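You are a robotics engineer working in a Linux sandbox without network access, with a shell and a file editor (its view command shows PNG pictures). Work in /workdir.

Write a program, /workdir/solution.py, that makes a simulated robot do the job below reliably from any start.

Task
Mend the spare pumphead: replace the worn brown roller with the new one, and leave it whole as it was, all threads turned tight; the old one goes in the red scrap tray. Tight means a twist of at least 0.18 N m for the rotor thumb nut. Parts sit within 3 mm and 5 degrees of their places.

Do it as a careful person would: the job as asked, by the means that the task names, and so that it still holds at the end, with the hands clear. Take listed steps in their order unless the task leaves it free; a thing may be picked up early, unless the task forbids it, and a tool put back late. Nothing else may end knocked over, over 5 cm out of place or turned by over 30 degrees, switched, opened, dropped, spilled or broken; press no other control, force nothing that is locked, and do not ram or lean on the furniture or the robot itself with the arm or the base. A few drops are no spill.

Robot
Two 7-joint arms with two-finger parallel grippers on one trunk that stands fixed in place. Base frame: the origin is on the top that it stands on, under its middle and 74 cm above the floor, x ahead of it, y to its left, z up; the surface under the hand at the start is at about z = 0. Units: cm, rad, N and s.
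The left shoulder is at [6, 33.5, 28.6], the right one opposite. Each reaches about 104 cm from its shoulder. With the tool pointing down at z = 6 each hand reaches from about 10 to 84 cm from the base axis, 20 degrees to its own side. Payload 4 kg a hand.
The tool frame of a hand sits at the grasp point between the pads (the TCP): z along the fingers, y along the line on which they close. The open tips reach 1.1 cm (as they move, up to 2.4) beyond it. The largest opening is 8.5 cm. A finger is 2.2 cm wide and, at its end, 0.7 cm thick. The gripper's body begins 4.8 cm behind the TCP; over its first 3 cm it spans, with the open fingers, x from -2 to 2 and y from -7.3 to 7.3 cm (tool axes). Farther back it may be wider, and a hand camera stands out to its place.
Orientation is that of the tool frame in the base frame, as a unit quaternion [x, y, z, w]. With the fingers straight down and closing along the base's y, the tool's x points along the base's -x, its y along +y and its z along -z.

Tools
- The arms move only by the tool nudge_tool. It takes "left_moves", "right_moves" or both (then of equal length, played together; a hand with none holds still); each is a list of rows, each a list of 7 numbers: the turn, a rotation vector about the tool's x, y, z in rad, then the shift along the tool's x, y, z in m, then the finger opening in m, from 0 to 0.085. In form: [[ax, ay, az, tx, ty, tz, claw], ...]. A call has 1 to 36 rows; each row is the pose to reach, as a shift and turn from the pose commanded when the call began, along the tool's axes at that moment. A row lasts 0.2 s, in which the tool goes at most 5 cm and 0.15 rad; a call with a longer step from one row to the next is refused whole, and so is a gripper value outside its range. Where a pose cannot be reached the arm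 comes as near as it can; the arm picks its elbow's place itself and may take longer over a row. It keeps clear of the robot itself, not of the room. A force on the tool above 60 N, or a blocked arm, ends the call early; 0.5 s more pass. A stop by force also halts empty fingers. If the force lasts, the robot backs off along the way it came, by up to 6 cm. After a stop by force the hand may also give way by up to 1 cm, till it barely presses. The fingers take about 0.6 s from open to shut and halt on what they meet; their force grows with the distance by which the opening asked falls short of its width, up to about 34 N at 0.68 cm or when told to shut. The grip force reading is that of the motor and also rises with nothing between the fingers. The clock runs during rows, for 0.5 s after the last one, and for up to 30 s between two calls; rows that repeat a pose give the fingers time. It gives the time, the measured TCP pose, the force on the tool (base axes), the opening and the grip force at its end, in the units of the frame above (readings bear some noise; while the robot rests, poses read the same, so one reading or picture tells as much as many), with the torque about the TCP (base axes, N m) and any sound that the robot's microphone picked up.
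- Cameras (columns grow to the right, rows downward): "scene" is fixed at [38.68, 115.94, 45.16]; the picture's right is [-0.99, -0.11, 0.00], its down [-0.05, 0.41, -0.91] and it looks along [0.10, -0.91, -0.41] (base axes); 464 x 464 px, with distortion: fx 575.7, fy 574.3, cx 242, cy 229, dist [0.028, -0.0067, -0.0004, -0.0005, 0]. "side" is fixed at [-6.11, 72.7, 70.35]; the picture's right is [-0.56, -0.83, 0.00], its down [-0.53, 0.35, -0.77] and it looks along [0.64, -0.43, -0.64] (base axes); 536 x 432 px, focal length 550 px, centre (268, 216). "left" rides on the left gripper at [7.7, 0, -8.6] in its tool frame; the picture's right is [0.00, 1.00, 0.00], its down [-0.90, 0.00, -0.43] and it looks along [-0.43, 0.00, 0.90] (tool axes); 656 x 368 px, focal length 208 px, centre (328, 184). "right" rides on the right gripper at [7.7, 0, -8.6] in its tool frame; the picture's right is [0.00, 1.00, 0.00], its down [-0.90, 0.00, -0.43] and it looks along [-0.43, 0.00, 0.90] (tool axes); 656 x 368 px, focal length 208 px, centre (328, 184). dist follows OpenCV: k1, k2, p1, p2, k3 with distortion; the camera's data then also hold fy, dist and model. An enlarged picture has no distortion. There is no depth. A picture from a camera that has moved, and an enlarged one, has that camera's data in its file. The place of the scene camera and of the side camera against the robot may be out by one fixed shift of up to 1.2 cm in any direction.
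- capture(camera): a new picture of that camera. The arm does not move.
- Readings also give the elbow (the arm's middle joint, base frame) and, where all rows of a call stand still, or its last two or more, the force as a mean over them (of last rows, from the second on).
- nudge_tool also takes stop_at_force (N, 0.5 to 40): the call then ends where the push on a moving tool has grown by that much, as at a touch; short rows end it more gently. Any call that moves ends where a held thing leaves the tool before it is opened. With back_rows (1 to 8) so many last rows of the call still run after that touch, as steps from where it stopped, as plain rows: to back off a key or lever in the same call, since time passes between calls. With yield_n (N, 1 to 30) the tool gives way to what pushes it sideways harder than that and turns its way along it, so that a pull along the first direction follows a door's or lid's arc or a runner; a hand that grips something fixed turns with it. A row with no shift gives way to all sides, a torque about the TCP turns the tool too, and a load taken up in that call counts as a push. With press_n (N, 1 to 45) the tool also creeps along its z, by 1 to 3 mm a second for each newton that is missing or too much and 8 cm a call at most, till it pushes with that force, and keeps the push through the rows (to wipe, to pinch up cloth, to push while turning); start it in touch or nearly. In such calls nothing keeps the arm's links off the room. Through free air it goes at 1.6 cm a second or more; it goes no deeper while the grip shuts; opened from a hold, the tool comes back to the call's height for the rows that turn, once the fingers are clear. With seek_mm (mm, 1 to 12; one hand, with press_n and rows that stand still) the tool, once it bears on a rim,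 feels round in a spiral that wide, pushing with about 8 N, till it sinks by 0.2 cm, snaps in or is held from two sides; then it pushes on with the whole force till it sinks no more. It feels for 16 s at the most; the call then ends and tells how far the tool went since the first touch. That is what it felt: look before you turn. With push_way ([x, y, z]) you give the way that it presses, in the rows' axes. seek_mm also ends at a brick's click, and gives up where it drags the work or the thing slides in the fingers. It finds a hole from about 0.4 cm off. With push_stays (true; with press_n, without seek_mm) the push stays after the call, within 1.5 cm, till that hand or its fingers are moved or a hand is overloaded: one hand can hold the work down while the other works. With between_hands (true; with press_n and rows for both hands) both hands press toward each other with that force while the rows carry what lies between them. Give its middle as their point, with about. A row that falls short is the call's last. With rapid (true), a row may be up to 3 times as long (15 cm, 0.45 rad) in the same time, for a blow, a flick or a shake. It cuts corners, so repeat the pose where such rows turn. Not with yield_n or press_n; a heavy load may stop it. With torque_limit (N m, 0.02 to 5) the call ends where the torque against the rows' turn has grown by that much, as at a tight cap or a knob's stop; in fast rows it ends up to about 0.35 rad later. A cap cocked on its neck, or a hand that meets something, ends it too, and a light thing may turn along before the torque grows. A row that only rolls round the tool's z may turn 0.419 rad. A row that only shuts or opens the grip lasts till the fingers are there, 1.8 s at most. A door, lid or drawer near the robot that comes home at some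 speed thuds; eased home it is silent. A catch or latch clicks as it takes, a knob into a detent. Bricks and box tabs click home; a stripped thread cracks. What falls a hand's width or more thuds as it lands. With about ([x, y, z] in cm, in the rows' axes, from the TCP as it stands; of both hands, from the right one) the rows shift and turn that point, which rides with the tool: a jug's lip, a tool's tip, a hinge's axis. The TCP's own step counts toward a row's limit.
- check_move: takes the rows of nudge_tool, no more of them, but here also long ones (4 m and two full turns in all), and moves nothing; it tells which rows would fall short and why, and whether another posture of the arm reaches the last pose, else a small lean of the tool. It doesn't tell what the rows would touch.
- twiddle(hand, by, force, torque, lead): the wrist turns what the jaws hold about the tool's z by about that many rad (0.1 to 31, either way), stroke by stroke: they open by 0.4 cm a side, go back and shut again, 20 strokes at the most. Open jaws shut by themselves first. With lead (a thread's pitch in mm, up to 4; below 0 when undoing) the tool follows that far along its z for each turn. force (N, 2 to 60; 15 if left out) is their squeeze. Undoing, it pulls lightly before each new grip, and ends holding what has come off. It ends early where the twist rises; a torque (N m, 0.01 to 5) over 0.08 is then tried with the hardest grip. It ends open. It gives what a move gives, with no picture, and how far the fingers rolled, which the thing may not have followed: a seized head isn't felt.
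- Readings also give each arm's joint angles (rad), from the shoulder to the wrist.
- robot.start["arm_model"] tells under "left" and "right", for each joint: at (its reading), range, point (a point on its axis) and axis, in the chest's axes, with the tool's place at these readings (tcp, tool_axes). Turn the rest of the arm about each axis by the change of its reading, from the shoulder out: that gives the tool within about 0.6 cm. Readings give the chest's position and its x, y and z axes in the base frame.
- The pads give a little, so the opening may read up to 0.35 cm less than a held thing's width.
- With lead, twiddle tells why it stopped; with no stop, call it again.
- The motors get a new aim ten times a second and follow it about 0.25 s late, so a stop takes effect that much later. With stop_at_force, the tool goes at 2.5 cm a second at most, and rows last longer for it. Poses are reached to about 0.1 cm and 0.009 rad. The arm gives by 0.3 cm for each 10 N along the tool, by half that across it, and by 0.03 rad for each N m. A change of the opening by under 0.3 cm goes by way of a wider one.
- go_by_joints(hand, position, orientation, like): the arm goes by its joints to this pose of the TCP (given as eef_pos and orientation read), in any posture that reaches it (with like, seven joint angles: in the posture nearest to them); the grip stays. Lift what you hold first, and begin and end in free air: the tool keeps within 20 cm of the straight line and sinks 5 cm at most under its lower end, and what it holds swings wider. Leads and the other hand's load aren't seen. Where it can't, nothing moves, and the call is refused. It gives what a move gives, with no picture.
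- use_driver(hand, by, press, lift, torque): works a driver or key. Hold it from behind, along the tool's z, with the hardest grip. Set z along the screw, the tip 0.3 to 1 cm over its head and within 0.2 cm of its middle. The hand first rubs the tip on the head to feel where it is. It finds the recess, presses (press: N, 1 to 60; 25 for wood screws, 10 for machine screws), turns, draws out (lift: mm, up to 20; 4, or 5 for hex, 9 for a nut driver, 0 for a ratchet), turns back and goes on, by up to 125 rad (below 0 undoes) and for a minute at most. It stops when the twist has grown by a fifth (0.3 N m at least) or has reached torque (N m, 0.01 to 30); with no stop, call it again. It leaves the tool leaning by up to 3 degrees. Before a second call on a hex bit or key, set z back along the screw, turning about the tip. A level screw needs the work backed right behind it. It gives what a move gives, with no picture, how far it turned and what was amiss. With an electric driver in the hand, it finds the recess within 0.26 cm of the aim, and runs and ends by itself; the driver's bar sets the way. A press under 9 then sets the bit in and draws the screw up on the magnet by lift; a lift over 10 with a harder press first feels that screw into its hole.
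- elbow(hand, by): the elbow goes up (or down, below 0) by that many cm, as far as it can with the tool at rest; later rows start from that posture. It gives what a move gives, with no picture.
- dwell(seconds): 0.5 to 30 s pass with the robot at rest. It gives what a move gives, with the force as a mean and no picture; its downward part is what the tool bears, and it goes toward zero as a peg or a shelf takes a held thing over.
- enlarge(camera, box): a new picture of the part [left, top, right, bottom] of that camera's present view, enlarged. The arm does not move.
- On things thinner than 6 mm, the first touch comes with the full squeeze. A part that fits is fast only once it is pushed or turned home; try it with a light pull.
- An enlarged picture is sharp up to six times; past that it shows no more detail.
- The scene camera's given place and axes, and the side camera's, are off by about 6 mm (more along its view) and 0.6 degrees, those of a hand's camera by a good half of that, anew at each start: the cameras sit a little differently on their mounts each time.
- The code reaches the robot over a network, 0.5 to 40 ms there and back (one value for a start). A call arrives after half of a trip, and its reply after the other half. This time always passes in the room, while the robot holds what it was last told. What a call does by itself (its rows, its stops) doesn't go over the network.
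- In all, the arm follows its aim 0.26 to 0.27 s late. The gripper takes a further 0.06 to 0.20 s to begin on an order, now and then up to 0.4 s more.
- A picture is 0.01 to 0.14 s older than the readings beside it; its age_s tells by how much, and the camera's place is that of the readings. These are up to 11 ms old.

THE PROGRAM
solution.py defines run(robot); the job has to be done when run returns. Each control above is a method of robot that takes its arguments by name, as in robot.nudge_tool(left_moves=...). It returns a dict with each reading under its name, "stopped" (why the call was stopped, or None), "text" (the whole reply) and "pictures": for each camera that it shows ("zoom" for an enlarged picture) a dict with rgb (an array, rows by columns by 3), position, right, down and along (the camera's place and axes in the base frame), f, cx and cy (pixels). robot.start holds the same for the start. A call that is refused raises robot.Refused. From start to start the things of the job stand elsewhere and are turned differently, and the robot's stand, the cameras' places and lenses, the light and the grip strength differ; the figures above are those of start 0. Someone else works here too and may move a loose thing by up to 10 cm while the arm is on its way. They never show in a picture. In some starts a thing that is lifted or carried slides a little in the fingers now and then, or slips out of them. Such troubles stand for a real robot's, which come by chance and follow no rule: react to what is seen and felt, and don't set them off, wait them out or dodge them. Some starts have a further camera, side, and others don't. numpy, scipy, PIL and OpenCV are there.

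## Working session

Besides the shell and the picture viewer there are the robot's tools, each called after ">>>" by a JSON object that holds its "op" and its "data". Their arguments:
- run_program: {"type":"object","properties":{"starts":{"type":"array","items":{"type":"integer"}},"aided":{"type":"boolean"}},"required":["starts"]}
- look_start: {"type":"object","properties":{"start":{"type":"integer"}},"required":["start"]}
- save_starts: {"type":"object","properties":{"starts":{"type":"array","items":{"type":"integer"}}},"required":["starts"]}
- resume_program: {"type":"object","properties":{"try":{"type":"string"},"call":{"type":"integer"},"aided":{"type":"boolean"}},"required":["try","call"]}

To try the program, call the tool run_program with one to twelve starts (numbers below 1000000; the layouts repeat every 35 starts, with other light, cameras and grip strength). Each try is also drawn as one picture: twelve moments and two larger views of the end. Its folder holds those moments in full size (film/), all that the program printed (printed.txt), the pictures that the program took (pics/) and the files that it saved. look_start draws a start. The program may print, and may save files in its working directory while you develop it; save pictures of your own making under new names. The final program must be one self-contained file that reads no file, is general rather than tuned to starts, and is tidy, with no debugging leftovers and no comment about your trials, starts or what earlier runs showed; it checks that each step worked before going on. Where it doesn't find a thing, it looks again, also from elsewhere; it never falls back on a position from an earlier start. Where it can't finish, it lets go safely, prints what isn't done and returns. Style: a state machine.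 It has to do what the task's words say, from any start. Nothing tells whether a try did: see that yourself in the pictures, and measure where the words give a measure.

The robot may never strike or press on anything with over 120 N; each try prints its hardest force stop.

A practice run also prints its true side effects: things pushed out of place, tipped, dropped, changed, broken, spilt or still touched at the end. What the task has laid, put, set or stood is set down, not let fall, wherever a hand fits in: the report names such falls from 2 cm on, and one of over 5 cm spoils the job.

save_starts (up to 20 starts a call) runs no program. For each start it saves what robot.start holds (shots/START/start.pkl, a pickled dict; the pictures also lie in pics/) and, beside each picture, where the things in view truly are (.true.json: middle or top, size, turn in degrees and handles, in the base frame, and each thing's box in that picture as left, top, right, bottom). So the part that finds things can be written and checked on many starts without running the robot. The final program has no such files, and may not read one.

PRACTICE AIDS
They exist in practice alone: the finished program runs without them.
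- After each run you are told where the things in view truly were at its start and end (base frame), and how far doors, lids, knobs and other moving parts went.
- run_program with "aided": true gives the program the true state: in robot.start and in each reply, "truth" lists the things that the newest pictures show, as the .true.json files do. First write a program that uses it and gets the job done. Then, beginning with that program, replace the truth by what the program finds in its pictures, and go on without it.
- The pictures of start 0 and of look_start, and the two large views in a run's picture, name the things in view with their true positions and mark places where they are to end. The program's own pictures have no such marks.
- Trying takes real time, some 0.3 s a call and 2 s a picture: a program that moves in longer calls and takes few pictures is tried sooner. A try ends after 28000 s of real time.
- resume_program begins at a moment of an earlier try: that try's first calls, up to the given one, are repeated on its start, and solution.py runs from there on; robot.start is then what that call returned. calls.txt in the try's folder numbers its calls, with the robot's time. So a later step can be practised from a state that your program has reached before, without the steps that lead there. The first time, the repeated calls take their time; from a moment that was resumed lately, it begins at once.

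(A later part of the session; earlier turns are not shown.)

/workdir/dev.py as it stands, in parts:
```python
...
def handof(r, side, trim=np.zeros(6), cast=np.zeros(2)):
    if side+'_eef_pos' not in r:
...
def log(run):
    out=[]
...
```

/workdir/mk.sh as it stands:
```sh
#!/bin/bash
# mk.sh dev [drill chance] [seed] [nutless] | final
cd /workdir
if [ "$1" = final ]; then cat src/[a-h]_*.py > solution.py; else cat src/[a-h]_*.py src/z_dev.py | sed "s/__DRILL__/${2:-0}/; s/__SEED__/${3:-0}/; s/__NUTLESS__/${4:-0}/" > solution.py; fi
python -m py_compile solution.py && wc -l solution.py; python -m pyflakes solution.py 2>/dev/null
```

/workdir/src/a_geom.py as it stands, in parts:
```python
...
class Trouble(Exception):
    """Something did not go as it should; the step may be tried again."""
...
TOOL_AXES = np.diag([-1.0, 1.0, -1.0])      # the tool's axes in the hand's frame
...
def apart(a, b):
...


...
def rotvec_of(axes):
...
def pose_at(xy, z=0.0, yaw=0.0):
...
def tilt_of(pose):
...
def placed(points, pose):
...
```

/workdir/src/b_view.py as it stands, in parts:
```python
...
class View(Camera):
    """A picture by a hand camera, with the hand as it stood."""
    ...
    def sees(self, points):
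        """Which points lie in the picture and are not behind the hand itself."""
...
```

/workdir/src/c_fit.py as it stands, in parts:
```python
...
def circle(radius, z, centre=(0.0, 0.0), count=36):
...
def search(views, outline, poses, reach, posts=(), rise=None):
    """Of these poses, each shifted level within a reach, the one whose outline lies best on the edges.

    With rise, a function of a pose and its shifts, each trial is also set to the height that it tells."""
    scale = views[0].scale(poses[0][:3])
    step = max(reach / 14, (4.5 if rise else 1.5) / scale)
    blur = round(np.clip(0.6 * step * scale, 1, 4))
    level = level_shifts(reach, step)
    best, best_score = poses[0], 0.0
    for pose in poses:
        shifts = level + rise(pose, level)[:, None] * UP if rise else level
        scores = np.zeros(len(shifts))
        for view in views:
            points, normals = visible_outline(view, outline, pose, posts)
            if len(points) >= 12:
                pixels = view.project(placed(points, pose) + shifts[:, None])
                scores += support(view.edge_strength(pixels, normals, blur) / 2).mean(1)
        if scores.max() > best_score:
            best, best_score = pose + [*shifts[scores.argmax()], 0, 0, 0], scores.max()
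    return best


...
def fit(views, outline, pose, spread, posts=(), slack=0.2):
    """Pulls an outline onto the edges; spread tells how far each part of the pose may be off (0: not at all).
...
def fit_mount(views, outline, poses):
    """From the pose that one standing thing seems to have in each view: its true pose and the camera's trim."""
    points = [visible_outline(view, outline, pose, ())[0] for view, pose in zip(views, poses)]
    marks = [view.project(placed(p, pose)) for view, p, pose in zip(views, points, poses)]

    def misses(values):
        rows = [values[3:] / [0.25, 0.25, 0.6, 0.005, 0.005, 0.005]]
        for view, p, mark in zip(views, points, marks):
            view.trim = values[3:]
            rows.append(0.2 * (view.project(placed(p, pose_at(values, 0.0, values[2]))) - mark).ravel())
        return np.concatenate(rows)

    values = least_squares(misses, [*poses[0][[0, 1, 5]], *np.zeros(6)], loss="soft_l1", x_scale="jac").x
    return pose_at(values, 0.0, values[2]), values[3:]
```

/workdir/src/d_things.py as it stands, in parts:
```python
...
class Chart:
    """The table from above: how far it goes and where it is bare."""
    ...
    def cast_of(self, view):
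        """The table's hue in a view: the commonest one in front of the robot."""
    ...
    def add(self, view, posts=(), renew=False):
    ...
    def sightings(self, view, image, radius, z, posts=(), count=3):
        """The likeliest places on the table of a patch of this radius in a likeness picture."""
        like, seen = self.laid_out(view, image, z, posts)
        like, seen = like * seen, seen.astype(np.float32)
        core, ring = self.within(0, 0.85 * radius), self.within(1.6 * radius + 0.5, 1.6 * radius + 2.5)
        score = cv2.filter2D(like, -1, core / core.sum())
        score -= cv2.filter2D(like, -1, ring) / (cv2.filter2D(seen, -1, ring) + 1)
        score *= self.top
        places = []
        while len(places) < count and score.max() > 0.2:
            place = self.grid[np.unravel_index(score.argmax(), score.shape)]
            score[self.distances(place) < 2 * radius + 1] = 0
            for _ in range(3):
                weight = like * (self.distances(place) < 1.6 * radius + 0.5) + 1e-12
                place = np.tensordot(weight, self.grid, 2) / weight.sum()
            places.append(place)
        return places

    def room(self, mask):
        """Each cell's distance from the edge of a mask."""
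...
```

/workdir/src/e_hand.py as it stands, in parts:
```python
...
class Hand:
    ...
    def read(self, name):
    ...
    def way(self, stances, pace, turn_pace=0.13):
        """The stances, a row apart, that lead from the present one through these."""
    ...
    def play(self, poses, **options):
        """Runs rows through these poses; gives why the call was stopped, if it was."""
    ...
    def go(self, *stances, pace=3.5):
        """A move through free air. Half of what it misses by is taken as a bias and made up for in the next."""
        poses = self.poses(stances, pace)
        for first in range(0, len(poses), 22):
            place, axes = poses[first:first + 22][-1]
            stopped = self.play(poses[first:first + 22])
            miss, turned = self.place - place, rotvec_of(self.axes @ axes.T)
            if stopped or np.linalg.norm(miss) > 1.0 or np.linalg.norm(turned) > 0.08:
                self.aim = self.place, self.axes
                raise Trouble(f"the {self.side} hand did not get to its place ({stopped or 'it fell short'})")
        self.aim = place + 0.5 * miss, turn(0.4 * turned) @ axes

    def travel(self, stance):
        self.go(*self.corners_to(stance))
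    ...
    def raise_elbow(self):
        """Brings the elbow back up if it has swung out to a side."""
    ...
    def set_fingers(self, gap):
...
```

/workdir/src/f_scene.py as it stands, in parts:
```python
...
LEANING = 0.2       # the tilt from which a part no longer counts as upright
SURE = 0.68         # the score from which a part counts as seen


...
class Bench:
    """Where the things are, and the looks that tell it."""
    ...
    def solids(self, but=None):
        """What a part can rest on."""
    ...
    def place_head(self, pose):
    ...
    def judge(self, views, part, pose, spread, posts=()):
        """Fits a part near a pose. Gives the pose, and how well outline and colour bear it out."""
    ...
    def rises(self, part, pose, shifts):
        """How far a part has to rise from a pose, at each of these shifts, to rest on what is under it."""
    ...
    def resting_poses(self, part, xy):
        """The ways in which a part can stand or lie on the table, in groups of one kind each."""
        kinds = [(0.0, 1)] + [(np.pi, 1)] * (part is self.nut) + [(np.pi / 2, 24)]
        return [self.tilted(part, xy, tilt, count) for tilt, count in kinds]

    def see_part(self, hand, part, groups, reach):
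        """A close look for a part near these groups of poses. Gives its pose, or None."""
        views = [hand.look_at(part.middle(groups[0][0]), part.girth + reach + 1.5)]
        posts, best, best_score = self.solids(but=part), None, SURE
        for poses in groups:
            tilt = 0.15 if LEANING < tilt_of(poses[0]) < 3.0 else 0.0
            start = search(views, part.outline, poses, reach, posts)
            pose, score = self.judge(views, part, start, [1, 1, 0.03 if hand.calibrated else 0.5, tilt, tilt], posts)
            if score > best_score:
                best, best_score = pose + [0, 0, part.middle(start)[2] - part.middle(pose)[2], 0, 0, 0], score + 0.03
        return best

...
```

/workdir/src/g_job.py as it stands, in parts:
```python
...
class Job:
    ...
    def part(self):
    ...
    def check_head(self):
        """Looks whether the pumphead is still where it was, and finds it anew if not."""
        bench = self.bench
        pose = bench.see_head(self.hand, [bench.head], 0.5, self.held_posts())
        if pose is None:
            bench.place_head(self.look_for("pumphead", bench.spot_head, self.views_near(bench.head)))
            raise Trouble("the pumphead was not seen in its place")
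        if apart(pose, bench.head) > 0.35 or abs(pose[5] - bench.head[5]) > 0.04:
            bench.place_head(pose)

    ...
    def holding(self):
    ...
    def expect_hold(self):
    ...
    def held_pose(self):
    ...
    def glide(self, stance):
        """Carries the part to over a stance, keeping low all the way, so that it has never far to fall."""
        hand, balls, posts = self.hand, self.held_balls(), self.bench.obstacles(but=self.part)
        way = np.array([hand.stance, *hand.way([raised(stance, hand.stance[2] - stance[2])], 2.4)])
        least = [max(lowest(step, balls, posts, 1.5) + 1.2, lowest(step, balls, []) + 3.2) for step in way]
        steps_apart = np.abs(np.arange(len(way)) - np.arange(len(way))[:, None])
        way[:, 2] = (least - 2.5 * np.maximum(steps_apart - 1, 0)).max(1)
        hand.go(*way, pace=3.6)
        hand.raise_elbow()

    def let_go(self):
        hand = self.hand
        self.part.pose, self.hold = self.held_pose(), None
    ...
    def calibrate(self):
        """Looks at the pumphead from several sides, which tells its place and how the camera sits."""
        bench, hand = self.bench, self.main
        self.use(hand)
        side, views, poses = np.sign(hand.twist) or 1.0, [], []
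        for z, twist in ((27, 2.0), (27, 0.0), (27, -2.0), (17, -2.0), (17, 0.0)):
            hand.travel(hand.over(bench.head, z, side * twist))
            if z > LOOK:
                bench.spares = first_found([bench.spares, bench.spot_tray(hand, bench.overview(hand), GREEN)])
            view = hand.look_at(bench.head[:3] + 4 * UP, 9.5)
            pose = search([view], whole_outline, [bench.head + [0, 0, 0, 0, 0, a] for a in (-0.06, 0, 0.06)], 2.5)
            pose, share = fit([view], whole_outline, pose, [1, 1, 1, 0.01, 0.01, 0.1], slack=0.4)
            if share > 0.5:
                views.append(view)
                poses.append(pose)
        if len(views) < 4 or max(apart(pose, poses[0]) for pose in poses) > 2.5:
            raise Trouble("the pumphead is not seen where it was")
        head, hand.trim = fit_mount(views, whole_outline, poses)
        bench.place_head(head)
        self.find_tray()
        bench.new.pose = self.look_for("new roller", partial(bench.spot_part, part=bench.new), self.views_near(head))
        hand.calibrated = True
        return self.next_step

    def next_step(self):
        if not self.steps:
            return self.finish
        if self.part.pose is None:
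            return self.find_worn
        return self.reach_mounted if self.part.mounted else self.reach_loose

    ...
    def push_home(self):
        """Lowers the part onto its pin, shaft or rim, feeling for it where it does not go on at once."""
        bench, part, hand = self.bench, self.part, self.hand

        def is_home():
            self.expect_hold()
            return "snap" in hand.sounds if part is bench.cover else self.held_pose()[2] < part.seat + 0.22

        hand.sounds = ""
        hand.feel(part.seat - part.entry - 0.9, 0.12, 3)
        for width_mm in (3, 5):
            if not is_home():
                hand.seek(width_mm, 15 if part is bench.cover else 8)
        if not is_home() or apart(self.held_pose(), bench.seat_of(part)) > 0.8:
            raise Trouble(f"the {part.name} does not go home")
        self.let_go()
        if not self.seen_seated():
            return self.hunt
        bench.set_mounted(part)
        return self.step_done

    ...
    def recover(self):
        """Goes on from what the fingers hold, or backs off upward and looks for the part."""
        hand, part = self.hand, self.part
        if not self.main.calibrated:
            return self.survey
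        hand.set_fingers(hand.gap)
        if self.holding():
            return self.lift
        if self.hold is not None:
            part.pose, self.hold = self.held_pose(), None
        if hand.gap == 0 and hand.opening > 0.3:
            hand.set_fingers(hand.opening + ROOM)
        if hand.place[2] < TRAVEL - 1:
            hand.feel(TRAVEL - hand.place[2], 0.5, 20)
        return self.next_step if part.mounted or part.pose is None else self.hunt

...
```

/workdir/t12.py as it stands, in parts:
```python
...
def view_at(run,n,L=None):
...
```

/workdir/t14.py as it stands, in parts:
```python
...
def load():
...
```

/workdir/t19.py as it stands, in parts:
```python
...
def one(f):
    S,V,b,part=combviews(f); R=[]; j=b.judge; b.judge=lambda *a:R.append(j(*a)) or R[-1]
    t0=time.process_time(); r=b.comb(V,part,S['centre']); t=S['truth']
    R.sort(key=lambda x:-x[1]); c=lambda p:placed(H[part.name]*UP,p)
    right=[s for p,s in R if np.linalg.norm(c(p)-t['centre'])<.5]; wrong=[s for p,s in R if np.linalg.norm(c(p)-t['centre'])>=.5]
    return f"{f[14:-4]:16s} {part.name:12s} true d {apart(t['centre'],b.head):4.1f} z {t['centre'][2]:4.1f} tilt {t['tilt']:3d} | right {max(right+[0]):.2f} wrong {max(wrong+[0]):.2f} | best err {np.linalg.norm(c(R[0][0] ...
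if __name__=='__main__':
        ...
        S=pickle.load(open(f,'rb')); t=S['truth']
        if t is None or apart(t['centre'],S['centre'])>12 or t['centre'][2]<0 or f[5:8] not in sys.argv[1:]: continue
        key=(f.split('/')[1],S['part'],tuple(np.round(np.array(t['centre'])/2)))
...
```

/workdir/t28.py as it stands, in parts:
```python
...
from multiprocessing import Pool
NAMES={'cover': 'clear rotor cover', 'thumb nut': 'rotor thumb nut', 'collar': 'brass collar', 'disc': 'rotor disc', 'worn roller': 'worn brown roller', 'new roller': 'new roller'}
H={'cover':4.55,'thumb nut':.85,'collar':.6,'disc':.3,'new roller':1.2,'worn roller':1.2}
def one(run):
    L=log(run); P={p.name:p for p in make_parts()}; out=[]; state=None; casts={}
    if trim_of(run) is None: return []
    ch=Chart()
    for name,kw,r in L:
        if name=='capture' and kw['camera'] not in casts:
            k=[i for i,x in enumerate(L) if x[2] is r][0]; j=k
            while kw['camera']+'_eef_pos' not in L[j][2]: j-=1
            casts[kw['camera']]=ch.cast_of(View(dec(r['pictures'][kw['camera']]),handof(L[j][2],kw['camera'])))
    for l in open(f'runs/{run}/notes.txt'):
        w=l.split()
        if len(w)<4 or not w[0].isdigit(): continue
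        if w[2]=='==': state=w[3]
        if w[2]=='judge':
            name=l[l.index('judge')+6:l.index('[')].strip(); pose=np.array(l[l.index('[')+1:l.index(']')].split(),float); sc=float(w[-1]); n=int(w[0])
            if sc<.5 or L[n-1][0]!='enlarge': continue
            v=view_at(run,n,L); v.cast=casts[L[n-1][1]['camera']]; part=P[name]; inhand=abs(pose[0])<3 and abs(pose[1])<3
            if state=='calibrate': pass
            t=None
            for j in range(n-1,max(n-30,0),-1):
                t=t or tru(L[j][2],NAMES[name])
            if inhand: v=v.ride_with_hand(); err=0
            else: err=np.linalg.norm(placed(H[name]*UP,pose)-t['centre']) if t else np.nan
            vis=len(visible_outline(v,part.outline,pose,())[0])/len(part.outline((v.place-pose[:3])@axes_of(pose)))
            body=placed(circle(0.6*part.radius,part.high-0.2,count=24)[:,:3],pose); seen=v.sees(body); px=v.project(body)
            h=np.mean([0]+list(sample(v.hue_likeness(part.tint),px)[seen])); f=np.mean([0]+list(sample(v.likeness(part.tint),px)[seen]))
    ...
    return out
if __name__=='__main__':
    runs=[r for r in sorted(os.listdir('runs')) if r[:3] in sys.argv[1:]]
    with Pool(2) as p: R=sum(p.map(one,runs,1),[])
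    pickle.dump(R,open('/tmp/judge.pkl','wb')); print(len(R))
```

View /workdir/view/a.png

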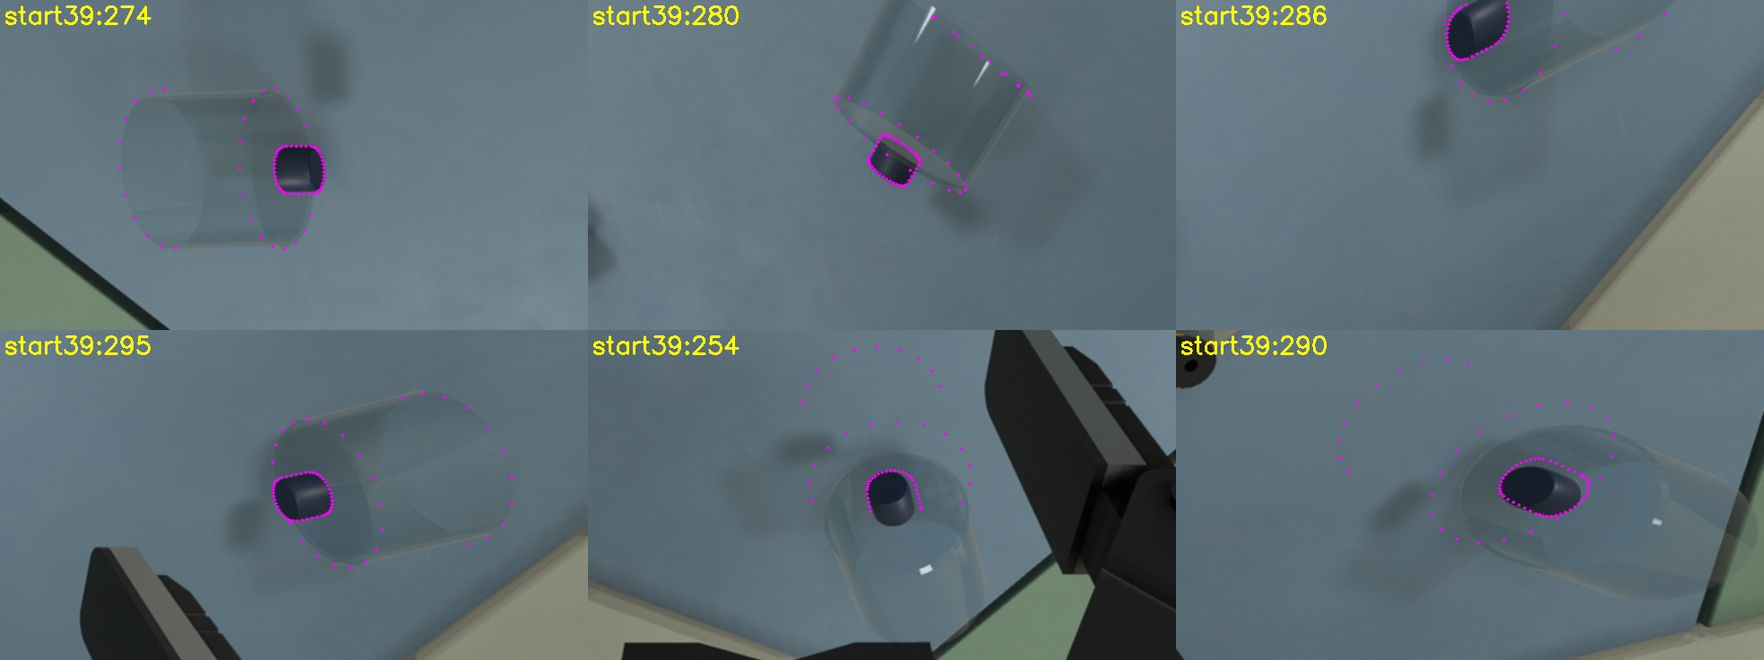

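```bash
cd /workdir; python - <<'E'
import pickle
R=pickle.load(open('/tmp/judge.pkl','rb'))
print([(r[0],r[1],r[2],r[5],round(r[6],1),round(r[11])) for r in R if r[3]=='cover' and not r[4] and r[6]>.8])
def sub(p,a,b):
    s=open(p).read(); assert s.count(a)==1,(p,a,s.count(a)); open(p,'w').write(s.replace(a,b))
sub('src/d_things.py','''        score *= self.top
''','''        score *= np.minimum(self.room(self.top) / 3, 1)
''')
sub('src/f_scene.py','''        kinds = [(0.0, 1)] + [(np.pi, 1)] * (part is self.nut) + [(np.pi / 2, 24)]
''','''        kinds = [(0.0, 1)] + [(np.pi, 1), (0.75, 16)] * (part is self.nut) + [(np.pi / 2, 24)]
''')
sub('src/f_scene.py','''        posts, best, best_score = self.solids(but=part), None, SURE
''','''        posts, best, best_score = self.solids(but=part), None, 0.55 if part is self.cover else 0.68
''')
sub('src/f_scene.py','''SURE = 0.68         # the score from which a part counts as seen
''','')
sub('src/f_scene.py','''            if score > best_score:
                best, best_score = pose + [0, 0, part''','''            if score > best_score and views[0].sees(placed(circle(part.radius, part.high)[:, :3], pose)).mean() > 0.8:
                best, best_score = pose + [0, 0, part''')
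E
cat > t29.py <<'E'
# single-view nut poses against the truth
from t28 import *
def one(run):
    L=log(run); out=[]; ch=Chart(); casts={}; done=set(); b=Bench([]); nut=b.nut
    for k,(name,kw,r) in enumerate(L):
        if name=='capture' and kw['camera'] not in casts:
            j=k
            while kw['camera']+'_eef_pos' not in L[j][2]: j-=1
            casts[kw['camera']]=ch.cast_of(View(dec(r['pictures'][kw['camera']]),handof(L[j][2],kw['camera'])))
    for l in open(f'runs/{run}/notes.txt'):
        w=l.split()
        if len(w)<4 or not w[0].isdigit(): continue
        if w[2]=='==': state=w[3]
        if 'judge thumb nut' in l and state in('inspect','hunt','reach_loose'):
            pose=np.array(l[l.index('[')+1:l.index(']')].split(),float); n=int(w[0]); t=None
            for j in range(n-1,max(n-30,0),-1): t=t or tru(L[j][2],'rotor thumb nut')
            if n in done or L[n-1][0]!='enlarge' or not t or apart(pose,t['centre'])>2 or not 0<t['centre'][2]<1.5: continue
            done.add(n); v=view_at(run,n,L); v.cast=casts[L[n-1][1]['camera']]; S=[]
            for poses in b.resting_poses(nut,np.array(t['centre'])+[.3,-.3,0]):
                tilt = 0.15 if LEANING < tilt_of(poses[0]) < 3.0 else 0.0
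                p,s=b.judge([v],nut,search([v],nut.outline,poses,1.5),[1,1,.03,tilt,tilt]); S.append(s)
            k={0:0,180:1,90:3}.get(int(round(t['tilt']/45)*45),2)
            out.append((run,n,state,t['tilt'],k,S))
    return out
if __name__=='__main__':
    runs=[r for r in sorted(os.listdir('runs')) if r[:3] in sys.argv[1:]]
    with Pool(2) as p: R=sum(p.map(one,runs,1),[])
    for k in range(4):
        X=[r for r in R if r[4]==k]
        if X: print('true kind',k,len(X),'mean scores',np.mean([r[5] for r in X],0),'min right',min(r[5][k] for r in X),'margin pct',np.percentile([r[5][k]-max(s for i,s in enumerate(r[5]) if i!=k) for r in X],[0,5,25,50]))
    for r in R:
        if r[5][r[4]]<max(s for i,s in enumerate(r[5]) if i!=r[4])+.03 or r[5][r[4]]<.7: print(r[:5],np.round(r[5],2))
E
timeout 570 python t29.py 016 017 018
```

```text
[]
true kind 0 114 mean scores [0.866 0.447 0.634 0.478] min right 0.4977560078402915 margin pct [-0.021  0.148  0.19   0.232]
true kind 1 34 mean scores [0.703 0.861 0.634 0.521] min right 0.6760306881934802 margin pct [-0.073 -0.036  0.075  0.135]
true kind 2 12 mean scores [0.511 0.398 0.914 0.477] min right 0.8773959414087226 margin pct [0.268 0.29  0.359 0.386]
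true kind 3 21 mean scores [0.557 0.482 0.572 0.815] min right 0.5528196331395078 margin pct [-0.1   -0.015  0.138  0.237]
('018_start44', 96, 'reach_loose', 180, 1) [0.81 0.78 0.56 0.5 ]
('018_start50', 164, 'reach_loose', 180, 1) [0.87 0.9  0.68 0.42]
('018_start50', 178, 'inspect', 90, 3) [0.65 0.56 0.62 0.55]
('018_start50', 187, 'reach_loose', 90, 3) [0.61 0.5  0.57 0.6 ]
('018_start50', 198, 'inspect', 0, 0) [0.5  0.42 0.5  0.52]
('018_start50', 207, 'hunt', 0, 0) [0.69 0.38 0.63 0.43]
('018_start53', 267, 'reach_loose', 180, 1) [0.75 0.68 0.63 0.48]
('018_start53', 271, 'reach_loose', 180, 1) [0.8  0.75 0.55 0.55]
('018_start59', 107, 'reach_loose', 180, 1) [0.75 0.75 0.57 0.27]
('018_start59', 329, 'inspect', 90, 3) [0.52 0.56 0.63 0.69]
('018_start59', 347, 'inspect', 180, 1) [0.76 0.76 0.64 0.49]
```

```bash
cd /workdir; python - <<'E'
def sub(p,a,b):
    s=open(p).read(); assert s.count(a)==1,(p,a,s.count(a)); open(p,'w').write(s.replace(a,b))
sub('src/f_scene.py','''        kinds = [(0.0, 1)] + [(np.pi, 1), (0.75, 16)] * (part is self.nut) + [(np.pi / 2, 24)]
''','''        kinds = [(np.pi, 1), (0.75, 16)] * (part is self.nut) + [(0.0, 1), (np.pi / 2, 24)]
''')
sub('t19.py',"or f[5:8] not in sys.argv[1:]: continue","or f[5:8] not in sys.argv[1:] or os.environ.get('PART','') not in S['part']: continue")
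sub('t19.py',"cpu {time","rise {b.rises(part,R[0][0],np.zeros((1,3)))[0]:.2f} cpu {time")
E
ls runs | cut -c1-3 | uniq -c; PART=nut timeout 570 python t19.py 010 011 012 013 014 015 016 017 018
```

```text
      1 003
      1 004
      1 005
      1 006
      1 007
      1 008
      1 009
      1 010
      6 011
      4 012
     12 013
      3 014
     12 015
     12 016
     12 017
     12 018
4
11/comb_466      thumb nut    true d 23.8 z  1.1 tilt  42 | right 0.93 wrong 0.40 | best err  0.15 tilt   44 rise 0.05 cpu 37
21/comb_83       thumb nut    true d 10.0 z  1.3 tilt  90 | right 0.44 wrong 0.43 | best err  0.40 tilt   65 rise -0.06 cpu 42
57/comb_98       thumb nut    true d  0.1 z  9.2 tilt   0 | right 0.80 wrong 0.54 | best err  0.18 tilt    4 rise -0.54 cpu 39
59/comb_313      thumb nut    true d  9.4 z  0.9 tilt   0 | right 0.87 wrong 0.47 | best err  0.09 tilt    6 rise 0.06 cpu 42
```

```bash
cd /workdir; grep -n '!!\|drill at\|elbow' runs/018_start53/notes.txt | cut -c1-210 | head -30; python - <<'E'
from t12 import *
L=log('018_start53'); 
import re
n0=[int(l.split()[0]) for l in open('runs/018_start53/notes.txt') if '!!' in l and 'DRILL' not in l][0]
for i in range(n0-12,n0+14):
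    name,kw,r=L[i]
    for side in('left','right'):
        if side+'_eef_pos' in r and (side+'_moves' in kw or kw.get('hand')==side):
            print(i+1,name,len(kw.get(side+'_moves',[])),r[side+'_eef_pos'],np.round(rotvec_of(Rotation.from_quat(r[side+'_orientation']).as_matrix()@TOOL_AXES),2),'elbow',r[side+'_elbow'],np.round(r[side+'_joint angles'],2),(r['stopped'] or '')[:150])
E
```

```text
34:  64  251.5   elbow {'by': 15} [44.53, -47.98, 5.95] F [-0.4, -0.9, -0.3] w 2.60 j7 1.57   
119: 182  418.7    drill at 6.06
121: 183  422.6 !! Trouble('the right hand did not get to its place (DRILL: the held thing left the tool)')
151: 229  500.8    drill at 9.32
153: 230  504.5 !! Trouble('the right hand did not get to its place (DRILL: the held thing left the tool)')
169: 249  522.8 !! Trouble('the right hand did not get to its place (stopped in row 9 (right hand): the arm was blocked; the commanded pose is now the measured one)')
176: 253  526.2 !! Trouble('the right hand did not get to its place (stopped in row 2 (right hand): the arm was blocked (upper arm on something outside); the commanded pose is now the measured one)')
182: 258  532.0   elbow {'by': 15} [48.36, -44.66, 5.97] F [0.0, -1.0, 0.7] w 2.52 j7 2.41   
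191: 266  543.0   elbow {'by': 15} [48.9, -43.05, 15.9] F [0.4, -0.8, 0.0] w 4.12 j7 2.36   
198: 279  558.7   elbow {'by': 15} [49.24, -43.73, 5.75] F [-0.1, -0.4, 0.1] w 2.54 j7 0.53   
213: 298  585.8   elbow {'by': 15} [49.62, -43.38, 5.84] F [0.5, 0.3, -0.5] w 2.51 j7 0.47   
238 nudge_tool 4 [36.88, -45.19, 15.75] [-0.18 -0.14 -1.83] elbow [16.22, -43.5, 67.83] [-0.75  0.36 -0.7   2.09  0.56  0.88  1.  ] 
240 nudge_tool 7 [37.17, -44.94, 5.89] [-0.18 -0.14 -1.82] elbow [25.23, -45.63, 63.7] [-0.56  0.59 -0.51  2.2   0.87  0.64  0.66] 
241 nudge_tool 1 [37.1, -44.97, 5.76] [-0.18 -0.14 -1.82] elbow [25.09, -45.96, 63.59] [-0.56  0.59 -0.51  2.21  0.88  0.63  0.65] 
242 nudge_tool 1 [36.98, -45.1, 5.67] [-0.18 -0.14 -1.82] elbow [25.41, -46.02, 64.01] [-0.56  0.59 -0.51  2.21  0.88  0.62  0.65] 
244 nudge_tool 1 [36.99, -45.1, 5.68] [-0.18 -0.14 -1.82] elbow [25.28, -46.05, 63.81] [-0.56  0.59 -0.51  2.21  0.88  0.62  0.65] 
245 nudge_tool 8 [36.93, -45.03, 2.68] [-0.18 -0.14 -1.82] elbow [28.05, -45.69, 62.08] [-0.5   0.66 -0.42  2.23  1.    0.55  0.54] 
246 nudge_tool 2 [36.93, -45.03, 2.69] [-0.18 -0.14 -1.82] elbow [28.05, -45.69, 62.08] [-0.5   0.66 -0.42  2.23  1.    0.54  0.54] 
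247 nudge_tool 3 [36.95, -45.05, 3.66] [-0.18 -0.14 -1.82] elbow [27.01, -45.9, 62.58] [-0.52  0.64 -0.44  2.22  0.96  0.57  0.58] 
249 nudge_tool 9 [47.72, -44.79, 6.29] [ 0.64  0.49 -1.74] elbow [15.51, -70.45, 45.16] [-1.3   1.19 -1.07  1.72  0.37  0.88  1.6 ] stopped in row 9 (right hand): the arm was blocked; the commanded pose is now the measured one
250 nudge_tool 2 [47.69, -44.74, 6.32] [ 0.64  0.49 -1.73] elbow [15.51, -70.45, 45.16] [-1.3   1.19 -1.07  1.72  0.37  0.88  1.6 ] 
251 nudge_tool 3 [47.66, -44.58, 7.19] [ 0.64  0.49 -1.73] elbow [15.5, -70.4, 45.37] [-1.3   1.17 -1.08  1.72  0.36  0.89  1.59] 
253 nudge_tool 2 [48.55, -44.47, 6.64] [ 0.68  0.52 -1.72] elbow [16.14, -70.89, 43.83] [-1.29  1.22 -1.09  1.68  0.35  0.91  1.62] stopped in row 2 (right hand): the arm was blocked (upper arm on something outside); the commanded pose is now the measured one
254 nudge_tool 2 [48.56, -44.47, 6.64] [ 0.68  0.52 -1.72] elbow [16.14, -70.89, 43.83] [-1.29  1.22 -1.09  1.68  0.35  0.91  1.62] 
255 nudge_tool 3 [48.54, -44.44, 7.59] [ 0.68  0.52 -1.71] elbow [16.07, -70.72, 44.17] [-1.29  1.2  -1.1   1.68  0.34  0.93  1.61] 
257 nudge_tool 2 [48.64, -44.28, 6.42] [ 0.69  0.54 -1.7 ] elbow [16.01, -71.31, 42.9] [-1.29  1.24 -1.09  1.66  0.34  0.92  1.65] 
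258 elbow 0 [48.36, -44.66, 5.97] [ 0.71  0.55 -1.71] elbow [26.33, -60.13, 53.39] [-0.92  0.93 -0.31  1.68 -0.54  1.    2.41] 
259 nudge_tool 5 [48.27, -44.77, 3.7] [ 0.7   0.55 -1.71] elbow [26.45, -60.96, 52.02] [-0.91  0.98 -0.29  1.68 -0.55  0.97  2.45] 
260 nudge_tool 16 [48.31, -44.74, 2.66] [ 0.71  0.55 -1.71] elbow [27.03, -61.31, 51.35] [-0.91  1.   -0.3   1.67 -0.55  0.95  2.46] stopped in row 11 (right hand): the force on the tool changed by as much as was asked; the commanded pose now lies on the row's line, as far along as 
261 nudge_tool 2 [48.31, -44.74, 2.65] [ 0.71  0.55 -1.71] elbow [27.03, -61.31, 51.35] [-0.91  1.   -0.3   1.67 -0.55  0.95  2.46] 
262 nudge_tool 9 [48.35, -44.83, 6.73] [ 0.7   0.55 -1.71] elbow [25.72, -59.89, 54.31] [-0.92  0.92 -0.3   1.68 -0.54  1.02  2.41] 
```

```bash
cd /workdir; python - <<'E'
def sub(p,a,b):
    s=open(p).read(); assert s.count(a)==1,(p,a,s.count(a)); open(p,'w').write(s.replace(a,b))
sub('src/e_hand.py','''        """A move through free air. Half of what it misses by is taken as a bias and made up for in the next."""
        poses = self.poses(stances, pace)
        for first in range(0, len(poses), 22):
            place, axes = poses[first:first + 22][-1]
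            stopped = self.play(poses[first:first + 22])
''','''        """A move through free air. Half of what it misses by is taken as a bias and made up for in the next.

        A hand that leans to a side swings the elbow out, so such a move is made in short stretches."""
        poses = self.poses(stances, pace)
        lean = max(abs(pitch * np.sin(twist)) for *_, twist, pitch in map(self.polar, self.way(stances, pace)))
        stretch = 3 if lean > 0.25 else 22
        for first in range(0, len(poses), stretch):
            if first:
                self.raise_elbow()
            place, axes = poses[first:first + stretch][-1]
            stopped = self.play(poses[first:first + stretch])
''')
sub('src/g_job.py','''        hand.set_fingers(hand.gap)
        if self.holding():
            return self.lift
''','''        hand.set_fingers(hand.gap)
        if self.holding():
            return self.lift
''')
sub('src/g_job.py','''        hand.go(*way, pace=3.6)
        hand.raise_elbow()
''','''        hand.raise_elbow()
        hand.go(*way, pace=3.6)
        hand.raise_elbow()
''')
sub('src/g_job.py','''            pose = search([view], whole_outline, [bench.head + [0, 0, 0, 0, 0, a] for a in (-0.06, 0, 0.06)], 2.5)
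''','''            trials = [bench.head + [0, 0, dz, 0, 0, a] for dz in np.linspace(-1.5, 1.5, 6) for a in (-0.06, 0, 0.06)]
            pose = search([view], whole_outline, trials, 2.5)
''')
sub('src/g_job.py','''        head, hand.trim = fit_mount(views, whole_outline, poses)
        bench.place_head(head)
''','''        head, trim = fit_mount(views, whole_outline, poses)
        if min(fit([view], whole_outline, head, [0.05, 0.05, 0, 0, 0, 0], slack=0.08)[1] for view in views) < 0.5:
            raise Trouble("the views of the pumphead do not agree")
        hand.trim = trim
        bench.place_head(head)
''')
sub('src/g_job.py','''        if apart(pose, bench.head) > 0.35 or abs(pose[5] - bench.head[5]) > 0.04:
''','''        if apart(pose, bench.head) > (0.2 if self.setbacks else 0.35) or abs(pose[5] - bench.head[5]) > 0.04:
''')
sub('src/g_job.py','''        def is_home():
            self.expect_hold()
            return "snap" in hand.sounds if part is bench.cover else self.held_pose()[2] < part.seat + 0.22
''','''        def is_home(slack):
            self.expect_hold()
            return "snap" in hand.sounds if part is bench.cover else self.held_pose()[2] < part.seat + slack
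''')
sub('src/g_job.py','''            if not is_home():
                hand.seek''','''            if not is_home(0.22):
                hand.seek''')
sub('src/g_job.py','''        if not is_home() or apart(''','''        if not is_home(0.3 + 0.1 * self.setbacks) or apart(''')
E
./mk.sh dev; awk 'length>120' src/[a-h]*.py; grep -n 'scrap\b' src/g_job.py | head -5
```

```text
1693 solution.py
9:ASIDE, SCRAP, MOUNT = "set aside", "put in the scrap tray", "mounted"
39:        if self.goal == SCRAP and not 21 < apart(self.bench.scrap, self.main.shoulder) < 71:
40:            return min(self.hands, key=lambda hand: abs(apart(self.bench.scrap, hand.shoulder) - 46))
93:        bench.scrap = self.look_for("scrap tray", bench.spot_tray, self.views_near(bench.scrap))
276:        """Finds the pumphead and the scrap tray from high up, and picks the arm that reaches them best."""
```

```bash
cd /workdir; python - <<'E'
def sub(p,a,b):
    s=open(p).read(); assert s.count(a)==1,(p,a,s.count(a)); open(p,'w').write(s.replace(a,b))
sub('src/c_fit.py','''    """From the pose that one standing thing seems to have in each view: its true pose and the camera's trim."""
''','''    """From the pose that one standing thing seems to have in each view: its true pose and the camera's trim.

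    The views are left with that trim."""
''')
sub('src/c_fit.py','''    return pose_at(values, 0.0, values[2]), values[3:]
''','''    for view in views:
        view.trim = values[3:]
    return pose_at(values, 0.0, values[2]), values[3:]
''')
E
./mk.sh dev 0.2 7; mkdir -p old/v2c; cp src/*.py old/v2c/
```

```text
1697 solution.py
```

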